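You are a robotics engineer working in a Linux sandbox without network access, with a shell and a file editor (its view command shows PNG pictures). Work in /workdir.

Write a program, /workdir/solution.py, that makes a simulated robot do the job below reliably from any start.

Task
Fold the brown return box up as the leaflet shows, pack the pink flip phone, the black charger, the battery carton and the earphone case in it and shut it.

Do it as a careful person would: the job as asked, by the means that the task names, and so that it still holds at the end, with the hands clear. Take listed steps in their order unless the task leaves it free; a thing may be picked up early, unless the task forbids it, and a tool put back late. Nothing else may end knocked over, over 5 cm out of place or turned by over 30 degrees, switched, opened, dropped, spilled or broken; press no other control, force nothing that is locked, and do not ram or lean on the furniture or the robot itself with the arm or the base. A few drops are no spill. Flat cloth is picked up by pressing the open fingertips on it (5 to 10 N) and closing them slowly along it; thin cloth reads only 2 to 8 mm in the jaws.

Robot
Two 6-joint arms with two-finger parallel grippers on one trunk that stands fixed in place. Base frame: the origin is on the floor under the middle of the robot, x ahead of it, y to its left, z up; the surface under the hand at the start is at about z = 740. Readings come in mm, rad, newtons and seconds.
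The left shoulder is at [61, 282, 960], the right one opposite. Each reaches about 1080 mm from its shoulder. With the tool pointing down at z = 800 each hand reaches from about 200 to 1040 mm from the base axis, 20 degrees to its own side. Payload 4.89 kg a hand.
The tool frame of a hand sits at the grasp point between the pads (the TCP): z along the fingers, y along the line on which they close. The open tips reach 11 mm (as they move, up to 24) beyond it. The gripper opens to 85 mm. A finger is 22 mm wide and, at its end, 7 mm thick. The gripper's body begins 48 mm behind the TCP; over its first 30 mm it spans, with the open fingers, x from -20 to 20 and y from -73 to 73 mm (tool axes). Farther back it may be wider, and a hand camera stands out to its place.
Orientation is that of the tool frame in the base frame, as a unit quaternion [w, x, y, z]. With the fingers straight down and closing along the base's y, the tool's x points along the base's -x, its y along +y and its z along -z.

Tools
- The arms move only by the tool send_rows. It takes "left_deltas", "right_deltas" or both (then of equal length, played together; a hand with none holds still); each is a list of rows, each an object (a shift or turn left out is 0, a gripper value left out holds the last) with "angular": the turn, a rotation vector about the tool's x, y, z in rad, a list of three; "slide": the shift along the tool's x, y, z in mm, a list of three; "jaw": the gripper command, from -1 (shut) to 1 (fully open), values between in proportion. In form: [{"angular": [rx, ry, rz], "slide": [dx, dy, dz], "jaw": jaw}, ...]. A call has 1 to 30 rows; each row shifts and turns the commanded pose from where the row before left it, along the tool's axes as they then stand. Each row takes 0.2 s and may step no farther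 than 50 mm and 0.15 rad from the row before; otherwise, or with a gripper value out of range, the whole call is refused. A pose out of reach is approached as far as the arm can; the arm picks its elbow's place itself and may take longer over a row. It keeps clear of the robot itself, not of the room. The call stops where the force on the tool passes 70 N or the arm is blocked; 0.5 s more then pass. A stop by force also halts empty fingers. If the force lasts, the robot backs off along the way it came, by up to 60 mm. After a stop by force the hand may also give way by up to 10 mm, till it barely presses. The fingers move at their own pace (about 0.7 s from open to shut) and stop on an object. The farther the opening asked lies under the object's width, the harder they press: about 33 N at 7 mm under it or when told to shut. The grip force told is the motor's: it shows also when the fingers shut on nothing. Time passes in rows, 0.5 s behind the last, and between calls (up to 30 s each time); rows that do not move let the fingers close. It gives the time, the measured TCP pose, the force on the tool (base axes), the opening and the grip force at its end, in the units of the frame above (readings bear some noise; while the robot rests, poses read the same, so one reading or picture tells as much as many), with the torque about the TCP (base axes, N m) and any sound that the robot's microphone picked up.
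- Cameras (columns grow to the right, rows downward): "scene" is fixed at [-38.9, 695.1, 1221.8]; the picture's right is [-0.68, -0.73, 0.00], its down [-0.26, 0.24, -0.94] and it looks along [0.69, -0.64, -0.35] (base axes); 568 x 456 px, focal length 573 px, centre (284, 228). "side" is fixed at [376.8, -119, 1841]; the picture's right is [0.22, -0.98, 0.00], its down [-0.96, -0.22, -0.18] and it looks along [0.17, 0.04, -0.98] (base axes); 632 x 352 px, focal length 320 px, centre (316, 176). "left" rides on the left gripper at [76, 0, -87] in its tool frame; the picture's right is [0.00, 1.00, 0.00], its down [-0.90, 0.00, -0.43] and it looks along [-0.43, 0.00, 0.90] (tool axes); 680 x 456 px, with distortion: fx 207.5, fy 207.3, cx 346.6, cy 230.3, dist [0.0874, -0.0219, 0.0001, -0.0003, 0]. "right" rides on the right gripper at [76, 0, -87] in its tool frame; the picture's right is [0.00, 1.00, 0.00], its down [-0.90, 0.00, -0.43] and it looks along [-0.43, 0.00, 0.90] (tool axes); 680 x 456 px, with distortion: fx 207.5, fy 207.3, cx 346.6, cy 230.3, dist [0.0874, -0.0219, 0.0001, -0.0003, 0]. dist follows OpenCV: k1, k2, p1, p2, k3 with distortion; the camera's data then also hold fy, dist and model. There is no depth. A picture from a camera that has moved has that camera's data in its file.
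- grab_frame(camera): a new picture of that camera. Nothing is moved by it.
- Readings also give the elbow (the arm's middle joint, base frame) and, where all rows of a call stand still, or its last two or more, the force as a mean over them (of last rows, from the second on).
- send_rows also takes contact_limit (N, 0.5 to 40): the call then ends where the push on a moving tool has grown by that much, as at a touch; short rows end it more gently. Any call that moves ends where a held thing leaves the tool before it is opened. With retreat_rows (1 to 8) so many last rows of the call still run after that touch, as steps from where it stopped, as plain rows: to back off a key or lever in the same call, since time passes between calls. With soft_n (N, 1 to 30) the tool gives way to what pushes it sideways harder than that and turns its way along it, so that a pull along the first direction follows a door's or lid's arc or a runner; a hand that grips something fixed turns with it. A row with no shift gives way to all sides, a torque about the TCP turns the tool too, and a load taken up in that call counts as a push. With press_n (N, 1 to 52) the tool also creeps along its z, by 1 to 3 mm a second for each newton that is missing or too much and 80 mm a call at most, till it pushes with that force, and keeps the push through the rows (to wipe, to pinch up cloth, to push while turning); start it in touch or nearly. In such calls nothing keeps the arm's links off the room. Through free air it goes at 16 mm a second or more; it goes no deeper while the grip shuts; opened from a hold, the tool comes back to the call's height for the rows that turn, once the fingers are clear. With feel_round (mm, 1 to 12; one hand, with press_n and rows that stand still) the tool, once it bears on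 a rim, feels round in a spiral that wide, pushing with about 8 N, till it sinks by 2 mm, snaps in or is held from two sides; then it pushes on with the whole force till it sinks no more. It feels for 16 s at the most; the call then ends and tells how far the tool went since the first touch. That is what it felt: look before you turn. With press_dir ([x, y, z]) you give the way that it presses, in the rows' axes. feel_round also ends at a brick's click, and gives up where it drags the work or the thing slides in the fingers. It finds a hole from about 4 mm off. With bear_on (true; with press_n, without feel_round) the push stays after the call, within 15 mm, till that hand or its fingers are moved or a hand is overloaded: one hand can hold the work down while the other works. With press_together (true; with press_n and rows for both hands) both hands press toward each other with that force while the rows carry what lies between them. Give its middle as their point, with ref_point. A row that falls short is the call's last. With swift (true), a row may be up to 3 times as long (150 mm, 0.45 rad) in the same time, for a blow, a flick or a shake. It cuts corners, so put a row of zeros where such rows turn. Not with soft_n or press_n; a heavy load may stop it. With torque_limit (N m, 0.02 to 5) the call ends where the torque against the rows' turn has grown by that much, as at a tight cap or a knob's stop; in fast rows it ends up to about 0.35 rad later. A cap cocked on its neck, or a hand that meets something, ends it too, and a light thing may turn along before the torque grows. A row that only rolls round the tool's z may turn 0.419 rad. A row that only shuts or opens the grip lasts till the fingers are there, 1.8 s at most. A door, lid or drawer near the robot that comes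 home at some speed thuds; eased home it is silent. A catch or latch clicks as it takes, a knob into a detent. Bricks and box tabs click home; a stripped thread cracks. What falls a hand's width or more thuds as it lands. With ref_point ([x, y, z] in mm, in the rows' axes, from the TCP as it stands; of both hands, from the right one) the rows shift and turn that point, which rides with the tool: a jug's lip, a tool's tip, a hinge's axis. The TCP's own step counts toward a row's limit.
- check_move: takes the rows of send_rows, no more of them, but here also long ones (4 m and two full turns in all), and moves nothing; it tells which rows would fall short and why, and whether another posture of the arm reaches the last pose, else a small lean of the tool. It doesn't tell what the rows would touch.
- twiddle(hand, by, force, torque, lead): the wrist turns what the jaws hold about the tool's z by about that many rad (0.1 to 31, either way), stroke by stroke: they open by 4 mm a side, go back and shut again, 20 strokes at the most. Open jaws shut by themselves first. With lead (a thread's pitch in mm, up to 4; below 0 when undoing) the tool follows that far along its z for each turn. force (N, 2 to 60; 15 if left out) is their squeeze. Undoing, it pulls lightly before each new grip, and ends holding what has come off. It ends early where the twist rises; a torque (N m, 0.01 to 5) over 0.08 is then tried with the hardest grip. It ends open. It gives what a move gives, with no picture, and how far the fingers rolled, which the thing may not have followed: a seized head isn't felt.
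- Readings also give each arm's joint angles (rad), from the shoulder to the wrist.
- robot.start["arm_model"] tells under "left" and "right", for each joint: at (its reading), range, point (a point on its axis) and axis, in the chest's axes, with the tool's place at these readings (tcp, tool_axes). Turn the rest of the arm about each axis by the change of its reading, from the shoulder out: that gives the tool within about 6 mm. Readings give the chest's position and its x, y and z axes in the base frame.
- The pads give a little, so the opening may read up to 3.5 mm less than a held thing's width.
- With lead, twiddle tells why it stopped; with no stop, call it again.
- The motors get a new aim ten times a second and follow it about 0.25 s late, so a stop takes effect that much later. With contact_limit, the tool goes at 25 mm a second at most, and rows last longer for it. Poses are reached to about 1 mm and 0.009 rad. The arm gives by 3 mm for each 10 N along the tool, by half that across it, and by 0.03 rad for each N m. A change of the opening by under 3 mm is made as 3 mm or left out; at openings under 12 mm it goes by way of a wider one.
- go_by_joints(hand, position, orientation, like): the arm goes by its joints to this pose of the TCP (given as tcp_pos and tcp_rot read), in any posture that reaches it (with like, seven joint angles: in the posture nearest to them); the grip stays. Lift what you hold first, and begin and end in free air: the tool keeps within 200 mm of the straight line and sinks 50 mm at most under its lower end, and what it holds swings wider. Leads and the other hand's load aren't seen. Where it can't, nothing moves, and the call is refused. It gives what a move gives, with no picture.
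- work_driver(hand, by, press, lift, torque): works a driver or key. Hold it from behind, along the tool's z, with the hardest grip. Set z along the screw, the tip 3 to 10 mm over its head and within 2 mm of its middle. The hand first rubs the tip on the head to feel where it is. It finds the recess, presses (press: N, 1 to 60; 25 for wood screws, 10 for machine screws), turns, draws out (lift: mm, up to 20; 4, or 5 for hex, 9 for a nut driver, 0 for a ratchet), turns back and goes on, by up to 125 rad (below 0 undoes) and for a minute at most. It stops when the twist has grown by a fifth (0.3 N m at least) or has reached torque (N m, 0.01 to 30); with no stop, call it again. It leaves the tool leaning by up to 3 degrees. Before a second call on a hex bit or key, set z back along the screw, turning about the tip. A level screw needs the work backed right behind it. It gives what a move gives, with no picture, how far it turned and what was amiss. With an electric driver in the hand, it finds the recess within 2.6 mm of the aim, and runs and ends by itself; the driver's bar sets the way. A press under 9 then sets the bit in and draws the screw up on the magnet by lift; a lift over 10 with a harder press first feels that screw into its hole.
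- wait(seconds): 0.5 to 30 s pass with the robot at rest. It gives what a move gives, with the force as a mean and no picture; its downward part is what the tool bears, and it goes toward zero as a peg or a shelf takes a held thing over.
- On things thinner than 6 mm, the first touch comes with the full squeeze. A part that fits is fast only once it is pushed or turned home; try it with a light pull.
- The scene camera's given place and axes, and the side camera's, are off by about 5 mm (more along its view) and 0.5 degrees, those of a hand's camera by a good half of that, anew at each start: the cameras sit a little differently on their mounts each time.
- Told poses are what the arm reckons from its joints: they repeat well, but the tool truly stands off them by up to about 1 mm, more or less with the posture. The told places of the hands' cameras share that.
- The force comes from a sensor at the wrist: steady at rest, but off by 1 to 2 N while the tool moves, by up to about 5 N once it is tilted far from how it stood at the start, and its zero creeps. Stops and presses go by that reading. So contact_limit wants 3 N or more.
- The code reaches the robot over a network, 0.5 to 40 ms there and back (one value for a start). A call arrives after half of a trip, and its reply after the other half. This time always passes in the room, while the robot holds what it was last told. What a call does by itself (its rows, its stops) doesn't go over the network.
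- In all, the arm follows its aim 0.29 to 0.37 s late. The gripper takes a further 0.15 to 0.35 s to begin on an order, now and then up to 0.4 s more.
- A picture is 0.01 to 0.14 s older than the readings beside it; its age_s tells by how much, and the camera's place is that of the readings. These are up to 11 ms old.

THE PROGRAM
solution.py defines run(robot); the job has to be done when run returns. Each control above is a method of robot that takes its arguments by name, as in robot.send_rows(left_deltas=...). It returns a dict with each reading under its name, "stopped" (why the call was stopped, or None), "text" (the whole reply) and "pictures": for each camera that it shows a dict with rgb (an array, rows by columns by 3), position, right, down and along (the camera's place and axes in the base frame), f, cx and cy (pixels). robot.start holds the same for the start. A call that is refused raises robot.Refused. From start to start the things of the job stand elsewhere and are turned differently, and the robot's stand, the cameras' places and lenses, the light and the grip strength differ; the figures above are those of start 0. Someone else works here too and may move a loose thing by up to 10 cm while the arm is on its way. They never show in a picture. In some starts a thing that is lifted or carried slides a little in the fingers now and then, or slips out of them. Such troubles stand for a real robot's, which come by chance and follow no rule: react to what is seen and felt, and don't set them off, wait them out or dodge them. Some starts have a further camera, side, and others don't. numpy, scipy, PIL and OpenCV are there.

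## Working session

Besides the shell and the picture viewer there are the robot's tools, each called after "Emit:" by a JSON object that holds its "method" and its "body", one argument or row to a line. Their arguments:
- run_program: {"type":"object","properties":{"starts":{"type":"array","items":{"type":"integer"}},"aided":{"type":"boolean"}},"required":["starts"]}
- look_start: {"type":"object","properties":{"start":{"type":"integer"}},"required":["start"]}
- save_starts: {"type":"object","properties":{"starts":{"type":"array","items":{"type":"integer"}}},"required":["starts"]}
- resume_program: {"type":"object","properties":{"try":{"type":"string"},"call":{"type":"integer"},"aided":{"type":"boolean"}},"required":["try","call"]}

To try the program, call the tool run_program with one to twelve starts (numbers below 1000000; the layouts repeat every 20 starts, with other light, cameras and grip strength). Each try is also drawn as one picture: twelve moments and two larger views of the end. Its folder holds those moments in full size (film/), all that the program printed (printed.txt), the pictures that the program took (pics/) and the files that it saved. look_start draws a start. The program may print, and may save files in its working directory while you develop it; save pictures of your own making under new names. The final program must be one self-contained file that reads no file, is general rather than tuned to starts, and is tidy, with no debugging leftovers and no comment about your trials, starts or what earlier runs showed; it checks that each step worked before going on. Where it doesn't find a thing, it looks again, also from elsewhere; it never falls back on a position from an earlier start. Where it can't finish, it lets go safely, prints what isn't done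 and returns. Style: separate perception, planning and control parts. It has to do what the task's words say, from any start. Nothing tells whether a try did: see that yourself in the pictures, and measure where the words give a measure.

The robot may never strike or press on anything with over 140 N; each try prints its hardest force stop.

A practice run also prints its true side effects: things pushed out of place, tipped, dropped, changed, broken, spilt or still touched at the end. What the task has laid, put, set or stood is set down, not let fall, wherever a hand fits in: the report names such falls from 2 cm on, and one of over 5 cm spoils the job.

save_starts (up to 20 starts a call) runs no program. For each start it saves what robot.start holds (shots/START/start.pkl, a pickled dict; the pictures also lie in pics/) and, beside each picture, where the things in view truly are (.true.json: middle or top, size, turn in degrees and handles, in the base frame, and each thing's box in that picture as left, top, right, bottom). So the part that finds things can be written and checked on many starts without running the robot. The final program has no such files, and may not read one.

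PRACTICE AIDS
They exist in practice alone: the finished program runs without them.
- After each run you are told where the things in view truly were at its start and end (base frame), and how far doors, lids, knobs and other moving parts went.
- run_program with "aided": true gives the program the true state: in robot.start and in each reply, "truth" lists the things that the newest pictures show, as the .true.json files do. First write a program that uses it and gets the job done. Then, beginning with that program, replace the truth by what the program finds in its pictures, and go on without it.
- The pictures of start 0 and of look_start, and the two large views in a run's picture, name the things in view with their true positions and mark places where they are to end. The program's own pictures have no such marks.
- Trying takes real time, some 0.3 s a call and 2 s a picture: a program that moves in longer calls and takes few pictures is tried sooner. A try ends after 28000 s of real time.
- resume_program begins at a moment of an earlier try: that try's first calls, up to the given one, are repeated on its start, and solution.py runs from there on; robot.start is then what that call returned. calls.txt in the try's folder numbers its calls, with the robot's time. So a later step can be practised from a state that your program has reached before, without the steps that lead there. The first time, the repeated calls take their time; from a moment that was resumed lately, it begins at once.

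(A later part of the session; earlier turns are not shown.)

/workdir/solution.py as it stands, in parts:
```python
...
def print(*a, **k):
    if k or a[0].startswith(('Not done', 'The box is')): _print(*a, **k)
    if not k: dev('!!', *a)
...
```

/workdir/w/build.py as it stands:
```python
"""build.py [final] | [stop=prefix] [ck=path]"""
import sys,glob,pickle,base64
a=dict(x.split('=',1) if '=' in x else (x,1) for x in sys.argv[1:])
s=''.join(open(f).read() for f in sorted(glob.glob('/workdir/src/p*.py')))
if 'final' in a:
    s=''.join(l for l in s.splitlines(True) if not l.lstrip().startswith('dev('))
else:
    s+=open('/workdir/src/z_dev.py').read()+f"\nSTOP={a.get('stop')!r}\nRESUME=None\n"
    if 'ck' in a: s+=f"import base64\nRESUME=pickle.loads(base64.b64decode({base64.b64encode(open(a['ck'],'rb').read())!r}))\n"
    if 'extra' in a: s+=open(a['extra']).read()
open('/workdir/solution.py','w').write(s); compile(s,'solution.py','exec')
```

View /workdir/runs/045_start3348/film.png

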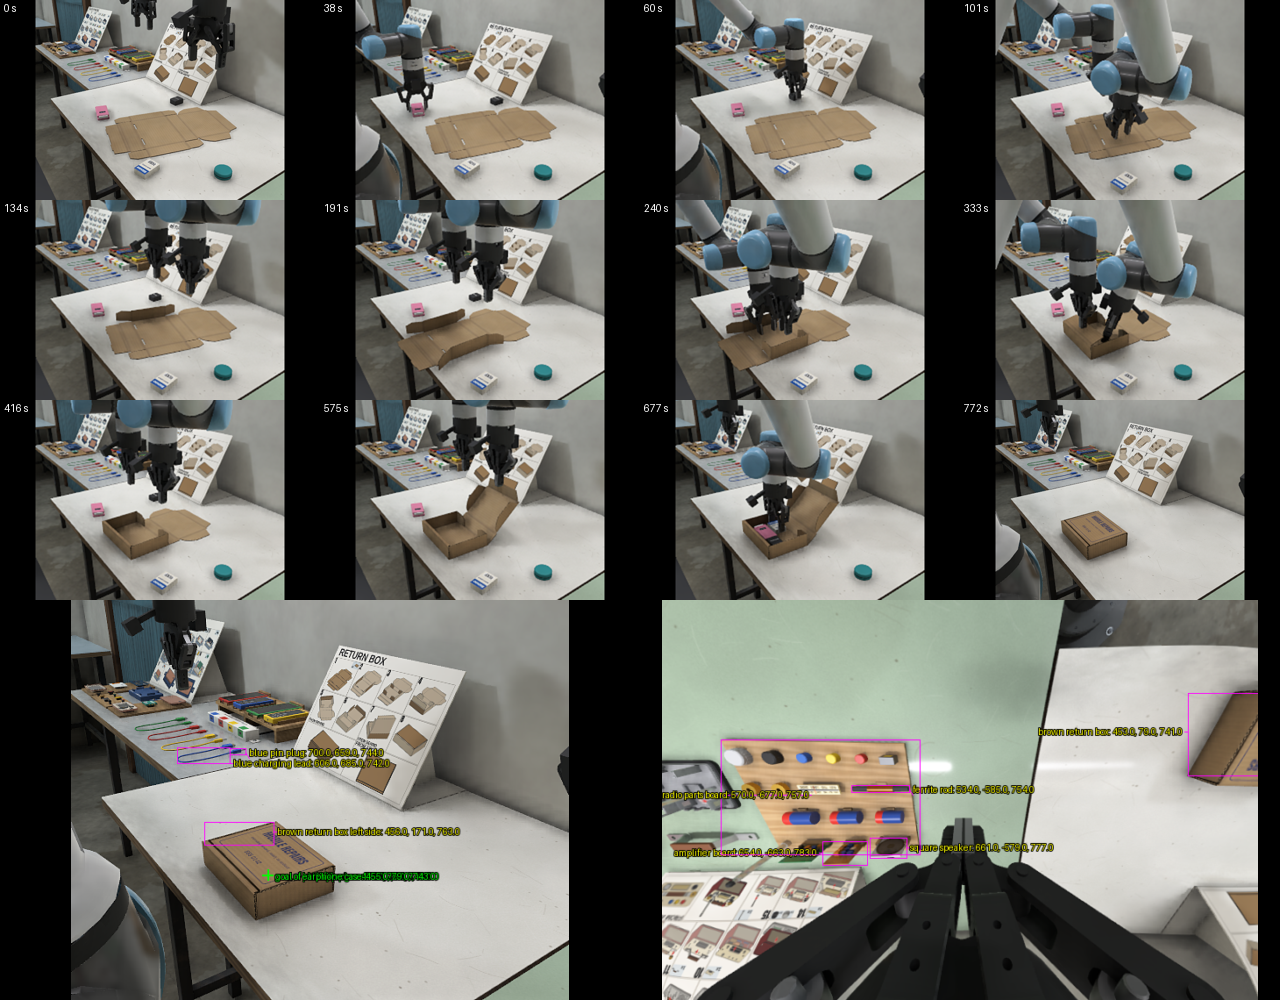

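```bash
cd /workdir && sed -n '/== raise the left side/,/== raise the right side/p' runs/045_start8816/log.txt | sed -E 's/ +/ /g' | cut -c1-170 | awk '/ edge /{f=1} f' | head -40; echo ------; awk '/\[210 /{f=1} /\[252 /{f=0} f' runs/045_start3348/log.txt | grep -vE 'fit|scores' | sed -E 's/ +/ /g' | cut -c1-170
```

```text
[58 81s] edge 5.5 [-11.9 -0.3 1.2] 11.9
 #59 send l:[10.5 7.5 -1.4] g0.0 r:[-4.5 -3.6 27.2] g41.5 
[59 84s] lift False 12.9
 #60 send l:[-0.4 -0.2 -0.4] g0.0 r:[-3.9 -3.1 26.6] g41.5 
 #61 send l:[11.1 7.8 1.5] g0.0 r:[-4.5 -3.3 27.2] g41.5 
[61 87s] edge 6.3 [-13.6 0. 1.5] 13.6
 #62 send l:[12.9 8.4 1.4] g0.0 r:[-5.1 -3.7 26.9] g41.5 
[62 90s] lift True 15.4
 #63 send l:[ 0. -0.3 0. ] g0.0 r:[-3.9 -3.1 26.9] g41.5 
 #64 send l:[-0.1 -0.2 -0.3] g0.0 r:[-4.2 -3.2 26.5] g41.5 
 #65 send l:[ 0. 0.1 -0.2] g0.0 r:[-3.9 -3.1 26.8] g41.5 
 #66 send l:[ 0.1 0. -0.4] g0.0 r:[-3.9 -2.6 26.8] g41.5 
 #67 send l:[0. 0. 0.] g0.0 r:[-3.8 -3.1 26.8] g41.5 
 #68 send l:[ 0.1 0.3 -0.2] g0.0 r:[-3.6 -2.8 26.7] g41.5 
 #69 send l:[-0.2 -0.2 -0.4] g0.0 r:[-3.9 -3.2 27.1] g41.5 
 #70 send l:[-0.2 -0.2 -0.4] g0.0 r:[ 0.9 -0.2 -0.6] g40.1 stopped in row 4 (right hand): the held thing left the tool; the commanded pose is now the measured one 
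 #71 send l:[-0.2 -0.3 -0.4] g0.0 r:[0.7 0. 0.1] g40.1 
 #72 send l:[ 0.1 -0.3 -0.5] g0.0 r:[0. 0.1 0. ] g0.0 
[74 107s] fit 0.7 355 ls=87 lfe=-28 lbe=-27
[74 107s] fit 0.86 396 ls=68 lfe=-9 lbe=-9
[74 107s] fit 0.96 488
[74 107s] fit 0.99 494 ls=9
[74 107s] fit 0.82 416 ls=34
[74 107s] fit 0.85 380 ls=65
[74 107s] scores [-2293. -1259. 0. -349. -574. -849.]
[74 107s] inspect [ 612.5 42.8 -144.8] ('err', array([0.5, 0.8, 0.2])) ls=0/6
[74 107s] !! raise the left side: the pictures do not show it done
 #75 send l:[ 0.2 -0.3 -0.5] g0.0 r:[ 0.2 0.1 -0.4] g0.0 
[77 109s] fit 0.71 361 ls=87 lfe=-28 lbe=-27
[77 109s] fit 0.84 390 ls=67 lfe=-10 lbe=-10
[77 109s] fit 0.95 482
[77 109s] fit 0.98 499 ls=9
[77 109s] fit 0.82 415 ls=33
[77 109s] fit 0.83 374 ls=64
[77 109s] scores [-2325. -1268. 0. -323. -555. -806.]
[77 109s] inspect [ 612.3 42.8 -144.8] ('err', array([0.3, 0.8, 0.2])) ls=0/6
 #78 send l:[-0.1 -0.2 -0.2] g0.0 r:[0.7 0. 0.5] g40.1 
 #79 send l:[-0.4 0. -0.5] g0.0 r:[ 1.2 -0.1 0.5] g40.1 
 #80 send l:[-0.4 0. -0.4] g0.0 r:[ 0.8 -0.1 0.2] g40.1 
 #81 send l:[-0.3 0.2 -0.4] g0.0 r:[-2.7 -1.7 27. ] g41.5 
------
[210 338s] confirm_box [456.7 75.3 -90.2] ('err', array([-2.3, -0.7, -0.2])) fr=50/50 to=33/33 ls=88/87 lfe=90/92 lbe=90/91 rs=88/87 rfe=90/91 rbe=90/91
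 #211 send l:[-0.8 0. -0.8] g53.0 r:[-1.2 -2. 28.3] g43.5 
 #212 send l:[-2.1 1.2 -0.5] g52.7 r:[-0.6 -2.2 27.9] g43.5 
 #213 send l:[-2. 1.7 2.8] g53.7 r:[-0.7 -2.3 27.5] g43.5 
 #214 send l:[-0.2 2.1 3.1] g39.1 r:[-0.9 -2.4 28. ] g43.5 
 #215 send l:[0.9 0.9 5.4] g35.4 r:[-0.7 -2.4 28.4] g43.5 
 #216 send l:[1.9 0.6 2.5] g28.9 r:[-0.7 -2.2 28.2] g43.5 
 #217 send l:[3.9 1. 2.2] g25.2 r:[-0.9 -2. 28.7] g43.5 
 #218 send l:[ 7.3 -0.3 1.9] g23.5 r:[-1.5 -2.3 28.2] g43.5 
 #219 send l:[ 8.8 -0.5 1.1] g21.8 r:[-2.7 -1.7 29.1] g43.5 
 #220 send l:[10.2 0.6 1.1] g19.0 r:[-2.7 -1.9 29.2] g43.5 
 #221 send l:[9.3 0.5 1.6] g18.7 r:[-2.8 -1.2 29.2] g43.5 
 #222 wait l:[ 4.9 -0.2 4.6] g14.3 r:[-2.6 -1.1 29.2] g43.5 
[222 357s] roll gap 20.2 14.3
[222 357s] !! stand up and lock the front wall: the inner wall does not lie against the front wall
 #223 send l:[-0.3 0. -1.4] g27.9 r:[-3.2 -1.3 28.9] g43.5 
 #224 send l:[ 0.1 0.3 -2.2] g27.9 r:[-2.5 -1.6 28.4] g43.5 
 #225 send l:[-0.2 0.4 -2.3] g27.9 r:[-0.6 -0.1 -0.7] g58.1 
 #226 send l:[ 0.1 0.5 -2.2] g27.9 r:[ 0. -0.1 -0.7] g58.1 
 #227 send l:[-0.9 -0.1 -1.8] g0.0 r:[-0.3 0. -0.9] g0.0 
[229 370s] inspect [457.1 77. -89.9] ('err', array([-0.9, 1. , 0.1])) fr=52/52 to=55/55 in=50/62 ls=88/88 lfe=90/89 lbe=90/91 rs=88/88 rfe=90/89 rbe=90/91
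 #230 send l:[-0.4 1.2 -1.1] g53.7 r:[-0.2 -0.2 -0.8] g40.1 
 #231 send l:[-0.2 1.1 -1.2] g53.7 r:[-0.3 0.2 -0.3] g40.1 
 #232 send l:[-0.2 1.2 -1.2] g53.7 r:[ 0. 0.5 -0.6] g40.1 
 #233 send l:[-0.1 1.3 -1.1] g53.7 r:[-5.1 0.3 29.6] g43.2 
[235 380s] confirm_box [455.8 75.7 -89.7] ('err', array([-2.2, -0.3, 0.3])) fr=52/52 to=55/55 in=50/62 ls=88/88 lfe=90/89 lbe=90/91 rs=88/88 rfe=90/89 rbe=90/91
 #236 send l:[ 0.2 1.1 -0.9] g53.7 r:[-4. -0.6 30.2] g43.2 
 #237 send l:[-1. 1.1 -1.1] g47.6 r:[-3.9 -1.4 29.9] g43.2 
 #238 send l:[-3.6 1.9 1.7] g40.1 r:[-3.8 -1.3 29.5] g43.2 
 #239 send l:[-4.2 0.4 -0.6] g38.1 r:[-3.2 -1.6 29.6] g43.2 
 #240 send l:[0.4 1.1 0.1] g34.3 r:[-3.7 -1.5 30. ] g43.5 
 #241 send l:[ 1.4 1. -0.6] g27.9 r:[-3.6 -1.5 29.8] g43.5 
 #242 send l:[ 2.2 2.1 -1.5] g23.5 r:[-3.4 -1.2 29.5] g43.5 
 #243 send l:[ 2.7 -0.1 -2.4] g19.0 r:[-3.5 -1.4 30. ] g43.5 
 #244 send l:[ 5.8 -0.6 -2.6] g16.3 r:[-3.9 -1.5 29.6] g43.5 
 #245 send l:[ 8.4 -0.2 -1.5] g13.6 r:[-3.9 -0.7 30.3] g43.5 
 #246 send l:[ 4.7 -0.8 -1.9] g9.2 r:[-4. -1.5 30.3] g43.5 
 #247 wait l:[ 4.3 -1. -1.9] g9.2 r:[-4.1 -1.2 30. ] g43.5 
[247 399s] roll gap 13.3 9.2
 #248 send l:[-0.1 0.7 -1.8] g19.7 r:[-3.9 -1.2 29.9] g43.5 
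 #249 send l:[-0.7 0.4 -2.3] g19.7 r:[-4.9 -0.9 29.9] g43.5 
 #250 send l:[-0.7 0.4 -1. ] g0.0 r:[-5.2 -0.1 31. ] g43.2 
 #251 send l:[-3.5 6.5 27.8] g0.0 r:[-4.7 -0.1 29.9] g43.2 heard: click, click
[251 407s] seat -10 12 [-3.5 6.5 27.8] 2
 #252 send l:[-0.5 0.9 -2. ] g0.0 r:[-4.9 -0.2 30.7] g43.5 
 #253 send l:[-0.4 0.9 -2.2] g0.0 r:[-0.9 0. -1.1] g40.1 stopped in row 4 (right hand): the held thing left the tool; the commanded pose is now the measured one 
 #254 send l:[-0.4 0.9 -2. ] g0.0 r:[-0.3 0.4 -0.9] g40.1 
 #255 send l:[-1. 0.3 -1.4] g0.0 r:[-0.1 0.1 -0.8] g0.0 
[257 416s] inspect [456.8 77.1 -89.8] ('err', array([-1.2, 1.1, 0.2])) fr=90/89 to=90/89 in=90/90 ls=88/89 lfe=90/90 lbe=90/91 rs=88/89 rfe=90/90 rbe=90/91
[257 416s] == raise the left wing
 #258 send l:[-0.3 0.3 -1.4] g0.0 r:[ 0. -0.4 -0.7] g40.1 
 #259 send l:[-0.4 0.4 -1.4] g0.0 r:[ 0.1 0.1 -0.9] g40.1 
 #260 send l:[-0.2 0.4 -1.4] g0.0 r:[-0.1 0.3 -0.6] g40.1 
 #261 send l:[-0.4 0.3 -1.4] g0.0 r:[-2.7 -1.6 24.7] g42.8 
[263 425s] confirm_box [457.3 75.5 -89.6] ('err', array([-0.7, -0.5, 0.4])) fr=90/89 to=90/89 in=90/90 ls=88/89 lfe=90/90 lbe=90/91 rs=88/89 rfe=90/90 rbe=90/91
 #264 send l:[-0.4 0.9 -1.4] g0.0 r:[-2.4 -1.7 24.3] g42.8 
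 #265 send l:[-0.4 0.6 -1.3] g0.0 r:[-2.9 -1.7 24.4] g42.8 
 #266 send l:[-0.4 14. 0.6] g0.0 r:[-2.7 -2.8 24.1] g42.8 
[266 432s] edge 5.5 [-14. -0.3 0.6] 14.0
 #267 send l:[ 0.8 13.4 -3.2] g0.0 r:[-2.7 -3.7 24.3] g42.8 
[267 434s] lift False 13.4
 #268 send l:[-0.5 0.4 -1.8] g0.0 r:[-2.6 -3.3 23.8] g42.8 
 #269 send l:[-0.3 15.2 -0.6] g0.0 r:[-2.7 -3.5 24.5] g42.8 
[269 437s] edge 5.5 [-15.2 -0.2 -0.6] 15.2
 #270 send l:[-2.2 12.6 -0.8] g0.0 r:[-2.3 -3.9 24.4] g43.2 
[270 440s] lift True 12.6
 #271 send l:[-0.7 2.8 2.4] g0.0 r:[-2.6 -3.9 23.4] g42.8 
 #272 send l:[-1.7 2.4 2.5] g0.0 r:[-2.5 -3.6 23.9] g42.8 
 #273 send l:[0.7 2. 2. ] g0.0 r:[-2.5 -4. 24.2] g43.2 
 #274 send l:[1. 2. 2.3] g0.0 r:[-2.8 -3.7 24. ] g43.2 
 #275 send l:[0.7 1.4 1.8] g0.0 r:[-2.6 -3.7 23.9] g43.2 
 #276 send l:[0.5 1.7 2. ] g0.0 r:[-2.6 -3.6 23.9] g43.2 
 #277 send l:[-0.4 0.3 -2. ] g0.0 r:[-2.7 -4.2 23.7] g43.2 
 #278 send l:[-0.5 0.4 -1.6] g0.0 r:[ 0.1 0.3 -1. ] g40.1 stopped in row 4 (right hand): the held thing left the tool; the commanded pose is now the measured one 
 #279 send l:[-0.4 0.3 -1.6] g0.0 r:[-0.3 0.2 -1.4] g40.1 
 #280 send l:[-1. 0.6 -1.2] g0.0 r:[-0.6 0.2 -1.1] g0.0 
[282 457s] inspect [458.2 76. -90. ] ('err', array([ 0.2, -1. , 0. ])) fr=90/89 to=90/89 in=90/90 ls=88/89 lfe=90/90 lbe=90/91 lw=90/90 rs=88/89 rfe=90/90 rbe=90/91
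[282 457s] == raise the right wing
 #283 send l:[-1.1 0.7 -2.1] g40.1 r:[ 0.2 0.1 -0.8] g0.0 
 #284 send l:[-1.1 0.4 -1.4] g40.1 r:[ 0.3 0.3 -0.2] g0.0 
 #285 send l:[-0.5 0.5 -1.1] g40.1 r:[-0.2 0.4 -0.6] g0.0 
 #286 send l:[-4.9 -0.1 25.9] g43.5 r:[ 0. 0.2 -0.7] g0.0 
[288 466s] confirm_box [458.3 76.2 -90.1] ('err', array([ 0.3, -0.8, -0.1])) fr=90/89 to=90/89 in=90/90 ls=88/89 lfe=90/90 lbe=90/91 lw=90/90 rs=88/89 rfe=90/90 rbe=90/91
 #289 send l:[-4.8 -0.2 25.9] g43.5 r:[-0.7 0.2 -0.8] g0.0 
 #290 send l:[-4.7 0.1 25.9] g43.5 r:[0. 0.3 0. ] g0.0 
 #291 send l:[-4.9 0.5 25.7] g43.5 r:[ 0.1 -11.6 2.6] g0.0 
[291 471s] edge 5.5 [11.6 0.1 2.6] 11.6
 #292 send l:[-4.5 3.7 25.2] g43.5 r:[ 0.6 -11.8 -2.2] g0.0 
[292 473s] lift False 11.8
 #293 send l:[-4.8 3.4 25.2] g43.5 r:[-0.2 0.5 -0.7] g0.0 
 #294 send l:[-4.4 3.6 24.9] g43.5 r:[ -1.9 -14.5 3.1] g0.0 
[294 477s] edge 6.5 [14.5 -1.9 3.1] 14.5
 #295 send l:[-4.4 3.7 25. ] g43.5 r:[ 0.2 -14.2 1.1] g0.0 
[295 479s] lift True 14.2
 #296 send l:[-4.3 3.5 25.3] g43.5 r:[-0.5 -1.2 3. ] g0.0 
 #297 send l:[-4.4 3.5 25.2] g43.5 r:[-0.7 -0.5 2.3] g0.0 
 #298 send l:[-4.4 3.2 25.1] g43.5 r:[-0.6 -0.6 1.9] g0.0 
 #299 send l:[-4.3 3.3 25. ] g43.5 r:[-0.5 -0.6 2.2] g0.0 
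 #300 send l:[-4.6 3.3 25. ] g43.5 r:[-0.5 -0.7 2.3] g0.0 
 #301 send l:[-4.4 3.3 25.1] g43.5 r:[-0.4 -0.4 2.3] g0.0 
 #302 send l:[-4.4 3.4 25. ] g43.5 r:[-0.2 0.2 -0.7] g0.0 
 #303 send l:[-1. 0.1 -1.5] g40.1 r:[-0.4 0.3 -0.6] g0.0 stopped in row 4 (left hand): the held thing left the tool; the commanded pose is now the measured one 
 #304 send l:[-1.1 0.8 -2.3] g40.1 r:[-0.5 0.2 -0.8] g0.0 
 #305 send l:[-1.1 -0.2 -1.7] g0.0 r:[-0.3 -0.3 -0.8] g0.0 
[307 496s] inspect [458.7 76.4 -89.8] ('err', array([-0.3, -0.6, 0.2])) fr=90/89 to=90/89 in=90/90 ls=88/89 lfe=90/90 lbe=90/91 lw=90/90 rs=88/89 rfe=90/90 rbe=90/91 rw=9
[307 496s] == raise the flap
 #308 send l:[-0.6 1.6 -2.3] g40.1 r:[-0.1 -0.3 -0.7] g0.0 
 #309 send l:[-0.7 0.8 -1.5] g40.1 r:[-0.1 -0.2 -0.6] g0.0 
 #310 send l:[-1. 1.3 -1.7] g40.1 r:[-0.2 -0.1 -0.9] g0.0 
 #311 send l:[-5.4 4.4 24. ] g43.2 r:[-0.3 0. -0.7] g0.0 
[313 507s] confirm_box [458.4 76.9 -90.1] ('err', array([-0.6, -0.1, -0.1])) fr=90/89 to=90/89 in=90/90 ls=88/89 lfe=90/90 lbe=90/91 lw=90/90 rs=88/89 rfe=90/90 rbe=90/91
 #314 send l:[-5.4 4.3 24.1] g43.2 r:[0. 0. 0.] g0.0 
 #315 send l:[-5.4 4.3 24.3] g43.5 r:[-0.2 0.2 -0.3] g0.0 
 #316 send l:[-7.4 3.2 25.2] g43.5 r:[17.9 -1.7 -0.3] g0.0 
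[316 514s] edge 5.5 [ 1.7 17.9 -0.3] 17.9
 #317 send l:[-7.5 3. 25.1] g43.5 r:[13.3 -2.6 -2.8] g0.0 
[317 516s] lift False 13.3
 #318 send l:[-6.9 3. 24.9] g43.5 r:[ 0.1 -0.1 -1.3] g0.0 
 #319 send l:[-7.3 3.1 25.3] g43.5 r:[12. 0.1 1.2] g0.0 
[319 519s] edge 4.5 [-0.1 12. 1.2] 12.0
 #320 send l:[-7.8 2.6 25. ] g43.5 r:[14.2 -3.1 1.4] g0.0 
[320 522s] lift True 14.2
 #321 send l:[-7.4 2.5 25. ] g43.5 r:[3.8 0.3 0.4] g0.0 
 #322 send l:[-7.2 2.5 24.7] g43.5 r:[ 0. -0.4 -1.2] g0.0 
 #323 send l:[-0.8 0.9 -2. ] g40.1 r:[ 0.2 -0.5 -1.3] g0.0 stopped in row 4 (left hand): the held thing left the tool; the commanded pose is now the measured one 
 #324 send l:[-1. 1.1 -2.4] g40.1 r:[ 0.2 -0.1 -1.1] g0.0 
 #325 send l:[-1.2 0. -1.2] g0.0 r:[-0.1 0.1 -0.6] g0.0 
[327 533s] inspect [456.3 78. -91. ] ('err', array([-0.7, -1. , 0. ])) fr=90/89 to=90/89 in=90/90 fl=45/46 ls=88/89 lfe=90/90 lbe=90/91 lw=90/90 rs=88/89 rfe=90/90 rbe=90
[327 533s] == raise the back wall
 #328 send l:[-0.5 1.5 -0.5] g40.1 r:[ 0.4 -0.1 0.1] g24.1 
 #329 send l:[-0.4 1.3 -0.4] g40.1 r:[0.4 0.1 0. ] g24.1 
 #330 send l:[-0.8 1.2 -0.6] g40.1 r:[ 0.8 0. -0.2] g24.1 
 #331 send l:[-3.1 2.2 18.9] g41.5 r:[ 0.7 0.2 -0.1] g24.1 
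[333 542s] confirm_box [455.5 78.8 -91.1] ('err', array([-1.5, -0.2, -0.1])) fr=90/90 to=90/89 in=90/90 fl=45/46 ls=88/89 lfe=90/90 lbe=90/91 lw=90/90 rs=88/89 rfe=90/90 
 #334 send l:[-2.1 1.8 20.3] g42.2 r:[ 0. -0.2 -0.4] g24.1 
 #335 send l:[-2.2 1.8 20.3] g42.2 r:[-0.4 0.2 0.1] g24.1 
 #336 send l:[-2.2 1.7 20.5] g42.2 r:[ 0.8 0.1 -0.3] g2.7 
 #337 send l:[-4.7 1.9 20.6] g42.2 r:[ 4.7 -0.3 -1. ] g2.7 
 #338 wait l:[-4.1 1.7 20.5] g42.2 r:[ 4.7 -1.2 -1.4] g2.7 
 #339 send l:[-2.6 1.7 20. ] g42.2 r:[ 2.3 -0.5 -1. ] g29.9 
 #340 send l:[-2.6 1.8 20.2] g42.2 r:[ 2.3 -0.3 -0.8] g29.9 
 #341 send l:[-2.5 1.5 20.1] g42.2 r:[ 1.9 0.2 -0.1] g0.0 
 #342 send l:[-2.3 1.3 20.2] g42.2 r:[ 1.4 -0.6 -0.5] g0.0 
 #343 send l:[-2.5 1.8 20.2] g42.2 r:[ 5.3 -0.2 1.5] g0.0 
 #344 wait l:[-2.7 1.9 20. ] g42.2 r:[ 4.9 -0.5 1.3] g0.0 
 #345 send l:[-2.3 1.7 19.7] g42.2 r:[ 2. 0.6 -1. ] g0.0 
 #346 send l:[-0.6 1.5 -1.2] g40.1 r:[ 1.6 0.2 -0.8] g0.0 stopped in row 2 (left hand): the held thing left the tool; the commanded pose is now the measured one 
 #347 send l:[-0.6 1.2 -1.1] g40.1 r:[ 1.6 0.5 -0.9] g0.0 
 #348 send l:[-0.9 0.2 -2.2] g0.0 r:[-0.3 -0.1 -0.3] g0.0 
[350 575s] inspect [455.9 79.1 -91.7] ('err', array([-1.1, 0.1, 0.3])) fr=90/89 to=90/89 in=90/90 ba=41/41 li=1/2 fl=45/46 ls=88/89 lfe=90/90 lbe=90/91 lw=90/90 rs=88/89 
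[350 575s] == pack the pink flip phone
 #351 send l:[-1.4 -0.1 -1.6] g0.0 r:[-0.5 -0.1 -0.2] g0.0 
 #352 send l:[-0.7 0.3 -1.4] g85.3 r:[-0.1 0.3 -0.1] g0.0 
 #354 send l:[-1. 0.5 -1.9] g60.5 r:[-0.5 0. -0.8] g0.0 
 #355 send l:[-0.7 0.2 -1.2] g60.5 r:[-0.2 0.1 -0.4] g0.0 
 #357 send l:[-0.9 0.2 -1.2] g60.5 r:[-0.3 0.4 -0.5] g0.0 
 #358 send l:[-1.2 0.2 -1.9] g60.5 r:[-0.5 0.2 -0.4] g0.0 
 #359 send l:[-0.3 0. -1.1] g43.9 r:[-0.3 0.1 -0.6] g0.0 
[359 591s] grip pink flip phone Grip(direction=0, point=(0, 0), width=44, squeeze=8) 43.9 21.8
 #360 send l:[-0.9 0.9 -2.7] g43.9 r:[-0.3 0.2 -0.6] g0.0 
 #361 send l:[-0.6 0.5 -1.6] g43.9 r:[-0.5 0. -0.8] g0.0 
 #363 send l:[-0.7 0.7 -1.6] g43.9 r:[-0.5 0. -0.6] g0.0 
 #364 send l:[-0.8 0.3 -1.6] g43.9 r:[-0.3 -0.1 -0.8] g0.0 
 #365 send l:[-1.3 -0.3 -0.7] g43.9 r:[ 0. 0.2 -0.8] g0.0 stopped in row 8 (left hand): the force on the tool changed by as much as was asked; the commanded pose now lies
[365 606s] down pink flip phone 0.8 [-1.3 -0.3 -0.7]
 #366 send l:[-1.4 0.2 -1.1] g52.4 r:[-0.6 0.1 -1. ] g0.0 
 #367 send l:[-0.6 0.1 -2.2] g52.4 r:[-0.8 0.1 -1.1] g0.0 
 #368 send l:[-1.1 0.6 -1.9] g0.0 r:[-0.1 -0.6 -0.9] g0.0 
[370 612s] inspect [455.6 79. -91.6] ('err', array([-1.4, 0. , 0.4])) fr=90/89 to=90/89 in=90/90 ba=41/41 li=1/2 fl=45/46 ls=88/89 lfe=90/90 lbe=90/91 lw=90/90 rs=88/89 r
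[370 612s] things phone: est[0.3 1.4] slot[ 0.6 -1.1] z752
[370 612s] == pack the black charger
 #371 send l:[-0.8 0. -1.7] g0.0 r:[-0.1 0.1 -0.7] g0.0 
 #372 send l:[-1. 0.5 -2. ] g84.7 r:[ 0. 0.1 -0.8] g0.0 
[372 619s] resync left 2.6 0.006 2.3
 #374 send l:[ 0. 0.2 -1.9] g52.0 r:[-0.3 0.3 -0.4] g0.0 
 #375 send l:[-0.9 0.1 -2. ] g52.0 r:[-0.3 0.1 -0.7] g0.0 
 #377 send l:[-1. 0.2 -1.9] g52.0 r:[-0.2 -0.1 -0.8] g0.0 
 #378 send l:[-1.3 -0.1 -1.1] g52.0 r:[-0.2 0.1 -0.4] g0.0 
 #379 send l:[-1.2 0.2 -0.9] g36.0 r:[-0.2 0. -0.9] g0.0 
[379 628s] grip black charger Grip(direction=0, point=(0, 8), width=36, squeeze=8) 36.0 21.3
 #380 send l:[-0.8 1.2 -2.6] g36.0 r:[-0.6 -0.1 -1. ] g0.0 
 #381 send l:[-0.5 0. -2.7] g36.0 r:[-0.3 -0.4 -1.1] g0.0 
 #383 send l:[-0.5 -0.1 -2.1] g36.0 r:[-0.7 0.2 -0.8] g0.0 
 #384 send l:[-1.3 0.4 -1.7] g36.0 r:[-0.7 -0.1 -0.8] g0.0 
 #385 send l:[-0.5 0.2 -0.6] g36.0 r:[-0.4 -0.2 -0.7] g0.0 stopped in row 8 (left hand): the force on the tool changed by as much as was asked; the commanded pose now lie
[385 642s] down black charger 1.6 [-0.5 0.2 -0.6]
 #386 send l:[-0.5 0.3 -1.4] g43.9 r:[-0.3 0. -0.7] g0.0 
 #387 send l:[-0.6 0.2 -2.4] g43.9 r:[-0.1 -0.1 -0.4] g0.0 
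 #388 send l:[-1.7 -0.2 -1.9] g0.0 r:[ 0.2 -0.1 -0.5] g0.0 
[390 649s] inspect [455.8 78.9 -91.5] ('err', array([-1.2, -0.1, 0.5])) fr=90/89 to=90/89 in=90/90 ba=41/41 li=1/2 fl=45/46 ls=88/89 lfe=90/90 lbe=90/91 lw=90/90 rs=88/89
[390 649s] things phone: est[ 0.3 -0.2] slot[ 0.6 -1.1] z752 charger: est[-0.1 0.4] slot[1.2 0.8] z754
[390 649s] == pack the battery carton
 #391 send l:[-0.8 -0.1 -2. ] g0.0 r:[ 0. 0. -0.8] g0.0 
 #392 send l:[-1. 0. -1.8] g0.0 r:[ 0.1 0.4 -0.7] g84.7 
 #394 send l:[-0.9 -0.2 -1.8] g0.0 r:[-0.3 0. -1.3] g74.1 
 #395 send l:[-0.9 0. -1.8] g0.0 r:[ 0. -0.2 -0.9] g74.1 
 #397 send l:[-0.8 -0.2 -1.8] g0.0 r:[-0.4 -0.6 -0.6] g74.1 
 #398 send l:[-1.1 0. -1.9] g0.0 r:[-0.2 -0.2 -0.8] g74.1 
 #399 send l:[-1.1 0. -1.7] g0.0 r:[-0.3 0.2 -0.2] g58.1 
[399 665s] grip battery carton Grip(direction=90, point=(0, 0), width=58, squeeze=4) 58.1 20.5
 #400 send l:[-1.1 0.1 -1.7] g0.0 r:[ 0.3 -0.3 -0.4] g58.1 
 #401 send l:[-1. 0.1 -1.5] g0.0 r:[ 0. -0.6 -1. ] g58.1 
 #403 send l:[-1.1 0. -1.5] g0.0 r:[-0.1 -0.1 -1.1] g58.1 
 #404 send l:[-1. -0.1 -1.5] g0.0 r:[-0.3 -0.1 -0.8] g58.1 
 #405 send l:[-1. 0. -1.3] g0.0 r:[0.4 0.1 0.3] g58.1 stopped in row 9 (right hand): the force on the tool changed by as much as was asked; the commanded pose now lies on
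[405 679s] down battery carton 0.5 [0.4 0.1 0.3]
 #406 send l:[-1.1 -0.1 -1.5] g0.0 r:[-0.3 0.3 -0.6] g66.0 
 #407 send l:[-0.9 -0.1 -1.4] g0.0 r:[ 0.2 0.1 -0.7] g66.0 
 #408 send l:[-1.5 0.3 -1.7] g0.0 r:[-0.4 0.4 -0.7] g0.0 
[410 685s] inspect [455.6 78.6 -91.5] ('err', array([-1.4, -0.4, 0.5])) fr=90/89 to=90/89 in=90/90 ba=41/41 li=1/2 fl=45/46 ls=88/89 lfe=90/90 lbe=90/91 lw=90/90 rs=88/89
[410 685s] things phone: est[0.5 0.1] slot[ 0.6 -1.1] z752 charger: est[-0.4 0.2] slot[1.2 0.8] z754 carton: est[-1.1 -0. ] slot[ 0.9 -0.8] z751
[410 685s] == pack the earphone case
 #411 send l:[-0.7 -0.9 -1.6] g0.0 r:[ 0. 0.1 -0.7] g0.0 
 #412 send l:[-1. -0.3 -1.7] g0.0 r:[ 0.2 -0.2 -0.9] g85.3 
 #414 send l:[-1.1 -0.4 -1.9] g0.0 r:[ 0.3 -0.4 -0.6] g62.6 
 #415 send l:[-0.9 -0.5 -1.9] g0.0 r:[0.5 0. 0.1] g62.6 
 #417 send l:[-1.1 -0.2 -1.9] g0.0 r:[ 0.1 -0.1 0.1] g62.6 
 #418 send l:[-1. -0.4 -2. ] g0.0 r:[ 0.7 -0.1 0.2] g62.6 
 #419 send l:[-1.1 -0.4 -2.1] g0.0 r:[0.6 0.2 0. ] g45.2 
[419 699s] grip earphone case Grip(direction=None, point=(0, 0), width=46, squeeze=8) 45.2 20.9
 #420 send l:[-0.9 -0.3 -1.6] g0.0 r:[ 0.3 -0.8 -1. ] g45.2 
 #422 send l:[-1. -0.3 -1.6] g0.0 r:[ 0.3 -0.6 -0.9] g45.2 
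 #423 send l:[-1.1 -0.2 -1.4] g0.0 r:[ 0.4 0.1 -0.8] g45.2 
 #424 send l:[-1. -0.4 -1.6] g0.0 r:[ 0.3 -0.1 0.1] g45.2 stopped in row 8 (right hand): the force on the tool changed by as much as was asked; the commanded pose now lie
[424 710s] down earphone case 0.6 [ 0.3 -0.1 0.1]
 #425 send l:[-0.9 -0.3 -1.4] g0.0 r:[ 0.3 0.1 -0.1] g54.1 
 #426 send l:[-1.1 -0.4 -1.4] g0.0 r:[ 0.2 -0.2 -1.1] g54.1 
 #427 send l:[-1.2 0.6 -1.4] g0.0 r:[-0.1 0.4 -0.4] g0.0 
[429 716s] inspect [455.5 78.9 -91.6] ('err', array([-1.5, -0.1, 0.4])) fr=90/89 to=90/89 in=90/90 ba=41/41 li=1/2 fl=45/46 ls=88/89 lfe=90/90 lbe=90/91 lw=90/90 rs=88/89
[429 716s] things phone: est[0.6 0. ] slot[ 0.6 -1.1] z752 charger: est[-0.2 0.2] slot[1.2 0.8] z754 carton: est[-1. -0.] slot[ 0.9 -0.8] z751 case: est[-0.5 -0.3] slot[0
[429 716s] == pack the pink flip phone
[429 716s] == pack the black charger
[429 716s] == pack the battery carton
[429 716s] == pack the earphone case
[429 716s] == shut the lid
 #430 send l:[ 0. 1. -1.1] g40.1 r:[-0.4 0.1 -0.6] g0.0 
 #431 send l:[-0.7 0.9 -0.5] g40.1 r:[-0.4 -0.1 -1.1] g0.0 
 #432 send l:[-0.9 0.9 -1.3] g40.1 r:[-0.4 0.1 -0.6] g0.0 
 #433 send l:[-2.5 1.1 19.2] g41.5 r:[-0.4 0.3 -1. ] g0.0 
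[435 725s] confirm_box [455.3 78.5 -91.5] ('err', array([-1.7, -0.5, 0.5])) fr=90/89 to=90/89 in=90/90 ba=41/41 li=1/2 fl=45/46 ls=88/89 lfe=90/90 lbe=90/91 lw=90/90 rs=8
 #436 send l:[-2. 1.4 19.3] g41.5 r:[ 0. 0.3 -0.2] g0.0 
 #437 send l:[-1.9 1.2 19.4] g41.5 r:[ 0. -0.2 -0.2] g0.0 
 #438 send l:[-2.2 1.3 19.1] g41.5 r:[ 0.5 0.5 -1.1] g0.0 
 #439 send l:[-1.5 1.2 19.3] g41.5 r:[ 0.2 -0.4 1. ] g44.9 
 #440 send l:[-1.8 0.8 19.5] g41.5 r:[0.5 0.2 1.7] g66.0 
 #441 send l:[-1.6 1.1 19.2] g41.5 r:[-0.4 -0.3 2.5] g66.0 
 #442 send l:[-0.9 0.5 -1.3] g0.0 r:[-0.8 0.4 1.8] g66.0 stopped in row 4 (left hand): the held thing left the tool; the commanded pose is now the measured one 
 #443 send l:[-0.1 0.3 -1.6] g0.0 r:[0.1 0.2 1.1] g66.0 
 #444 send l:[-0.1 0.4 -1.8] g0.0 r:[ 0.1 -0.3 2.2] g66.3 
 #445 send l:[-0.9 0.6 -1.5] g0.0 r:[0.9 0. 1.6] g66.3 
 #446 send l:[-4.1 1. -1. ] g0.0 r:[2.2 0.2 2.1] g66.3 
 #447 send l:[-5.1 0.3 -1.1] g0.0 r:[2.8 0.2 3.2] g66.6 
 #448 send l:[-4.7 0.2 -1.5] g0.0 r:[ 3.4 -0.7 5.3] g67.7 
 #449 send l:[-5. 0.4 -1.4] g0.0 r:[ 3.1 -0.9 4. ] g67.3 
 #450 send l:[-5.7 0.2 -1.5] g0.0 r:[3.9 0.2 5.1] g67.7 
 #451 send l:[-0.9 0.1 -1.6] g0.0 r:[ 1.6 -0.1 1.9] g66.0 stopped in row 6 (right hand): the held thing left the tool; the commanded pose is now the measured one 
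 #452 send l:[-1. -0.2 -1.7] g0.0 r:[ 1.7 -0.4 1. ] g66.0 
 #453 send l:[-0.9 -0.1 -1.8] g0.0 r:[1. 0. 2.5] g66.3 
[453 754s] press 6 [1. 0. 2.5]
 #454 send l:[-0.9 0. -1.7] g0.0 r:[ 1.5 -0.9 1.4] g66.0 
[454 755s] press 3 [ 1.5 -0.9 1.4]
 #455 send l:[-0.9 0. -1.7] g0.0 r:[ 0.5 -0.8 2.1] g66.0 
[455 756s] press 1 [ 0.5 -0.8 2.1]
 #456 send l:[-1. 0. -1.6] g0.0 r:[ 0. -0.4 2.5] g66.3 
[456 757s] press -0.5 [ 0. -0.4 2.5]
 #457 wait l:[-1. 0.2 -1.6] g0.0 r:[-0.2 -0.3 2.2] g66.3 
 #458 send l:[-0.9 0.1 -1.7] g0.0 r:[ 0.3 -0.3 -1.1] g65.6 
 #459 send l:[-1.3 -0.2 -1.9] g0.0 r:[ 0.2 0.2 -0.8] g0.0 
[461 769s] inspect [453. 78.9 -91.6] ('err', array([ 0. , -0.1, 0.4])) fr=90/89 to=90/89 in=90/90 ba=89/87 li=91/93 fl=88/86 ls=88/89 lfe=90/90 lbe=90/89 lw=90/90 rs=88/8
 #462 send l:[-0.9 -0.5 -1.6] g0.0 r:[ 0.4 0.1 -0.5] g0.0 
[462 772s] !! The box is folded, packed and shut.
```

```bash
cd /workdir && python3 w/build.py final && wc -l solution.py && awk 'length>120' solution.py; grep -nE 'dev\(|truth|open\(|pickle|start [0-9]' solution.py; python3 -m pyflakes solution.py 2>&1 | head; python3 - <<'EOF'
import ast,re,collections
s=open('solution.py').read(); t=ast.parse(s)
names=[]
for n in ast.walk(t):
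    if isinstance(n,(ast.FunctionDef,ast.ClassDef)): names.append(n.name)
for n in t.body:
    if isinstance(n,ast.Assign):
        for x in ast.walk(n.targets[0]):
            if isinstance(x,ast.Name): names.append(x.id)
print([n for n in set(names) if len(re.findall(r'\b'+n+r'\b',s))<2])
# unused locals / args
for f in ast.walk(t):
    if isinstance(f,ast.FunctionDef):
        st={x.id for x in ast.walk(f) if isinstance(x,ast.Name) and isinstance(x.ctx,ast.Store)}|{a.arg for a in f.args.args}
        ld={x.id for x in ast.walk(f) if isinstance(x,ast.Name) and isinstance(x.ctx,ast.Load)}
        u=st-ld-{'_','self'}
        if u: print(f.name,u)
EOF
cp solution.py w/final_v2.py; md5sum solution.py
```

```text
1653 solution.py
python3.13: No module named pyflakes
[]
5eb00aa63d55e41bb3fd30883bb9bd6f  solution.py
```

Emit:
{"method": "run_program", "body": {
  "starts": [4561,7723,2186,9349,5031,8892,3673,6455,1237,7019]
}}

```text
start 4561: the program ran to its end; ended at 676 s after 404 calls; force stops 0; side effects: none; picture: runs/046_start4561/film.png
truly, at the start (base frame, mm): brown return box middle [549.0, 109.0, 741.0], turned -122.0 degrees; pink flip phone middle [424.0, 374.0, 749.0], turned 105.0 degrees; brown return box inside top [551.0, 108.0, 743.0], turned -122.0 degrees; black charger middle [706.0, 249.0, 751.0], turned 33.0 degrees; battery carton middle [513.0, -171.0, 748.0], turned 10.0 degrees; earphone case middle [651.0, -158.0, 750.0], turned 99.0 degrees; brown return box right back ear middle [564.0, -34.0, 741.0], turned to 0.0 degrees (shut 90.0, open 0.0); brown return box left front ear middle [532.0, 252.0, 741.0], turned to -0.0 degrees (shut 90.0, open 0.0); brown return box right lid wing middle [642.0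, -71.0, 741.0], turned to 0.0 degrees (shut 90.0, open 0.0); brown return box right side middle [489.0, 13.0, 741.0], turned to 0.0 degrees (shut 90.0, open 0.0); brown return box left side middle [609.0, 205.0, 741.0], turned to 0.0 degrees (shut 90.0, open 0.0); brown return box back wall middle [624.0, 62.0, 741.0], turned to -0.0 degrees (shut 90.0, open 0.0); brown return box inner wall middle [432.0, 181.0, 741.0], turned to 0.0 degrees (shut 90.0, open 0.0); brown return box wall top middle [453.0, 169.0, 741.0], turned to -0.0 degrees (shut 90.0, open 0.0); brown return box front wall middle [474.0, 155.0, 741.0], turned to -0.0 degrees (shut 90.0, open 0.0); brown return box lid middle [694.0, 18.0, 741.0], turned to -0.0 degrees (shut 90.0, open 0.0)
truly, at the end (base frame, mm): brown return box middle [458.0, 93.0, 741.0], turned -92.0 degrees; pink flip phone middle [442.0, 124.0, 752.0], turned -2.0 degrees; brown return box inside top [459.0, 93.0, 743.0], turned -92.0 degrees; black charger middle [433.0, 46.0, 754.0], turned -2.0 degrees; battery carton middle [489.0, 129.0, 751.0], turned -2.0 degrees; earphone case middle [482.0, 50.0, 753.0], turned 70.0 degrees; ferrite rod middle [534.0, -585.0, 754.0], turned -90.0 degrees; square speaker middle [661.0, -579.0, 777.0], turned -90.0 degrees; brown return box left side middle [461.0, 185.0, 763.0], turned to 89.6 degrees (shut 90.0, open 0.0); brown return box left lid wing middle [466.0, 180.0, 768.0], turned to 89.9 degrees (shut 90.0, open 0.0); brown return box left back ear middle [524.0, 158.0, 763.0], turned to 89.3 degrees (shut 90.0, open 0.0); amplifier board middle [654.0, -663.0, 783.0], turned -90.0 degrees; radio parts board middle [570.0, -677.0, 757.0], turned -90.0 degrees; brown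 return box left front ear middle [397.0, 160.0, 763.0], turned to 89.5 degrees (shut 90.0, open 0.0); blue charging lead middle [606.0, 685.0, 742.0]; brown return box lid middle [465.0, 93.0, 784.0], turned to 93.6 degrees (shut 90.0, open 0.0)
truly, parts that move: brown return box right back ear turns from 90 (shut) to 0 (open) degrees: 0 at the start, -52.9 to 169.4 on the way, 89.3 at the end; brown return box left front ear turns from 90 (shut) to 0 (open) degrees: -0 at the start, -59.2 to 168.6 on the way, 89.5 at the end; brown return box right lid wing turns from 90 (shut) to 0 (open) degrees: 0 at the start, 0 to 155.2 on the way, 89.4 at the end; brown return box right side turns from 90 (shut) to 0 (open) degrees: 0 at the start, 0 to 153 on the way, 89.6 at the end; brown return box left side turns from 90 (shut) to 0 (open) degrees: 0 at the start, 0 to 154.9 on the way, 89.6 at the end; brown return box back wall turns from 90 (shut) to 0 (open) degrees: -0 at the start, -0.2 to 90.6 on the way, 87.1 at the end; brown return box inner wall turns from 90 (shut) to 0 (open) degrees: 0 at the start, -0.5 to 108.8 on the way, 86.1 at the end; brown return box wall top turns from 90 (shut) to 0 (open) degrees: -0 at the start, -0.1 to 98.4 on the way, 93 at the end
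The box is folded, packed and shut.

start 7723: the program ran to its end; ended at 663 s after 402 calls; force stops 0; side effects: none; picture: runs/046_start7723/film.png
truly, at the start (base frame, mm): brown return box middle [593.0, -94.0, 741.0], turned -78.0 degrees; pink flip phone middle [503.0, 123.0, 749.0], turned 143.0 degrees; brown return box inside top [594.0, -94.0, 743.0], turned -78.0 degrees; black charger middle [689.0, 173.0, 751.0], turned 68.0 degrees; battery carton middle [494.0, -314.0, 748.0], turned -58.0 degrees; earphone case middle [646.0, -293.0, 750.0], turned -115.0 degrees; brown return box right side middle [615.0, -205.0, 741.0], turned to 0.0 degrees (shut 90.0, open 0.0); brown return box right front ear middle [527.0, -223.0, 741.0], turned to -0.0 degrees (shut 90.0, open 0.0); brown return box left back ear middle [656.0, 34.0, 741.0], turned to 0.0 degrees (shut 90.0, open 0.0); brown return box right back ear middle [701.0, -187.0, 741.0], turned to 0.0 degrees (shut 90.0, open 0.0); brown return box left side middle [570.0, 17.0, 741.0], turned to 0.0 degrees (shut 90.0, open 0.0); brown return box left lid wing middle [743.0, 41.0, 741.0], turned to 0.0 degrees (shut 90.0, open 0.0); brown return box front wall middle [506.0, -112.0, 741.0], turned to -0.0 degrees (shut 90.0, open 0.0); brown return box wall top middle [482.0, -117.0, 741.0], turned to -0.0 degrees (shut 90.0, open 0.0); brown return box inner wall middle [458.0, -122.0, 741.0], turned to 0.0 degrees (shut 90.0, open 0.0); brown return box left front ear middle [482.0, -2.0, 741.0], turned to -0.0 degrees (shut 90.0, open 0.0)
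truly, at the end (base frame, mm): brown return box middle [555.0, -67.0, 741.0], turned -93.0 degrees; pink flip phone middle [541.0, -34.0, 752.0], turned -3.0 degrees; brown return box inside top [557.0, -67.0, 743.0], turned -93.0 degrees; black charger middle [532.0, -116.0, 754.0], turned -3.0 degrees; battery carton middle [587.0, -30.0, 751.0], turned -3.0 degrees; earphone case middle [579.0, -111.0, 753.0], turned -133.0 degrees; blue charging lead middle [706.0, 485.0, 742.0]; brown return box right side middle [550.0, -158.0, 763.0], turned to 89.7 degrees (shut 90.0, open 0.0); brown return box right lid wing middle [556.0, -154.0, 766.0], turned to 89.6 degrees (shut 90.0, open 0.0); yellow charging lead middle [706.0, 595.0, 742.0]; brown return box right front ear middle [489.0, -128.0, 763.0], turned to 89.5 degrees (shut 90.0, open 0.0); brown return box right back ear middle [615.0, -137.0, 763.0], turned to 89.3 degrees (shut 90.0, open 0.0); blue pin plug middle [800.0, 459.0, 744.0], turned -90.0 degrees; blue wide plug middle [796.0, 511.0, 744.0], turned -90.0 degrees; brown return box wall top middle [492.0, -63.0, 785.0], turned to 89.4 degrees (shut 90.0, open 0.0); brown return box lid middle [562.0, -67.0, 783.0], turned to 94.6 degrees (shut 90.0, open 0.0)
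truly, parts that move: brown return box right side turns from 90 (shut) to 0 (open) degrees: 0 at the start, 0 to 152.5 on the way, 89.7 at the end; brown return box right front ear turns from 90 (shut) to 0 (open) degrees: -0 at the start, -51.6 to 169.1 on the way, 89.5 at the end; brown return box left back ear turns from 90 (shut) to 0 (open) degrees: 0 at the start, -53.5 to 169.2 on the way, 89.3 at the end; brown return box right back ear turns from 90 (shut) to 0 (open) degrees: 0 at the start, -51.6 to 168 on the way, 89.3 at the end; brown return box left side turns from 90 (shut) to 0 (open) degrees: 0 at the start, 0 to 152.8 on the way, 89.9 at the end; brown return box left lid wing turns from 90 (shut) to 0 (open) degrees: 0 at the start, 0 to 154.7 on the way, 89 at the end; brown return box front wall turns from 90 (shut) to 0 (open) degrees: -0 at the start, -0 to 90.7 on the way, 89.3 at the end; brown return box wall top turns from 90 (shut) to 0 (open) degrees: -0 at the start, -0 to 98.3 on the way, 89.4 at the end
The box is folded, packed and shut.

start 2186: the program ran to its end; ended at 658 s after 404 calls; force stops 0; side effects: none; picture: runs/046_start2186/film.png
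truly, at the start (base frame, mm): brown return box middle [645.0, -115.0, 741.0], turned -99.0 degrees; pink flip phone middle [612.0, 160.0, 749.0], turned 157.0 degrees; brown return box inside top [647.0, -116.0, 743.0], turned -99.0 degrees; black charger middle [772.0, 90.0, 751.0], turned -33.0 degrees; battery carton middle [681.0, -430.0, 748.0], turned 76.0 degrees; earphone case middle [506.0, -365.0, 750.0], turned -121.0 degrees; brown return box right front ear middle [538.0, -213.0, 741.0], turned to -0.0 degrees (shut 90.0, open 0.0); brown return box right side middle [628.0, -227.0, 741.0], turned to 0.0 degrees (shut 90.0, open 0.0); brown return box left front ear middle [574.0, 11.0, 741.0], turned to -0.0 degrees (shut 90.0, open 0.0); brown return box left side middle [663.0, -4.0, 741.0], turned to 0.0 degrees (shut 90.0, open 0.0); brown return box right back ear middle [714.0, -241.0, 741.0], turned to 0.0 degrees (shut 90.0, open 0.0); brown return box inner wall middle [510.0, -94.0, 741.0], turned to 0.0 degrees (shut 90.0, open 0.0); brown return box wall top middle [534.0, -97.0, 741.0], turned to -0.0 degrees (shut 90.0, open 0.0); brown return box front wall middle [558.0, -101.0, 741.0], turned to -0.0 degrees (shut 90.0, open 0.0); brown return box left back ear middle [750.0, -18.0, 741.0], turned to 0.0 degrees (shut 90.0, open 0.0); brown return box right lid wing middle [801.0, -244.0, 741.0], turned to 0.0 degrees (shut 90.0, open 0.0)
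truly, at the end (base frame, mm): brown return box middle [556.0, -67.0, 741.0], turned -92.0 degrees; pink flip phone middle [540.0, -36.0, 752.0], turned 178.0 degrees; brown return box inside top [558.0, -67.0, 743.0], turned -92.0 degrees; black charger middle [534.0, -116.0, 754.0], turned 178.0 degrees; battery carton middle [587.0, -31.0, 751.0], turned -2.0 degrees; earphone case middle [580.0, -110.0, 753.0], turned -138.0 degrees; blue charging lead middle [706.0, 486.0, 742.0]; brown return box right side middle [553.0, -159.0, 763.0], turned to 89.4 degrees (shut 90.0, open 0.0); brown return box right lid wing middle [557.0, -155.0, 768.0], turned to 88.8 degrees (shut 90.0, open 0.0); yellow charging lead middle [706.0, 595.0, 742.0]; brown return box right front ear middle [490.0, -130.0, 763.0], turned to 89.5 degrees (shut 90.0, open 0.0); brown return box right back ear middle [617.0, -137.0, 763.0], turned to 89.3 degrees (shut 90.0, open 0.0); blue pin plug middle [800.0, 459.0, 744.0], turned -90.0 degrees; blue wide plug middle [796.0, 511.0, 744.0], turned -90.0 degrees; brown return box wall top middle [492.0, -65.0, 784.0], turned to 91.1 degrees (shut 90.0, open 0.0); brown return box lid middle [563.0, -68.0, 784.0], turned to 93.4 degrees (shut 90.0, open 0.0)
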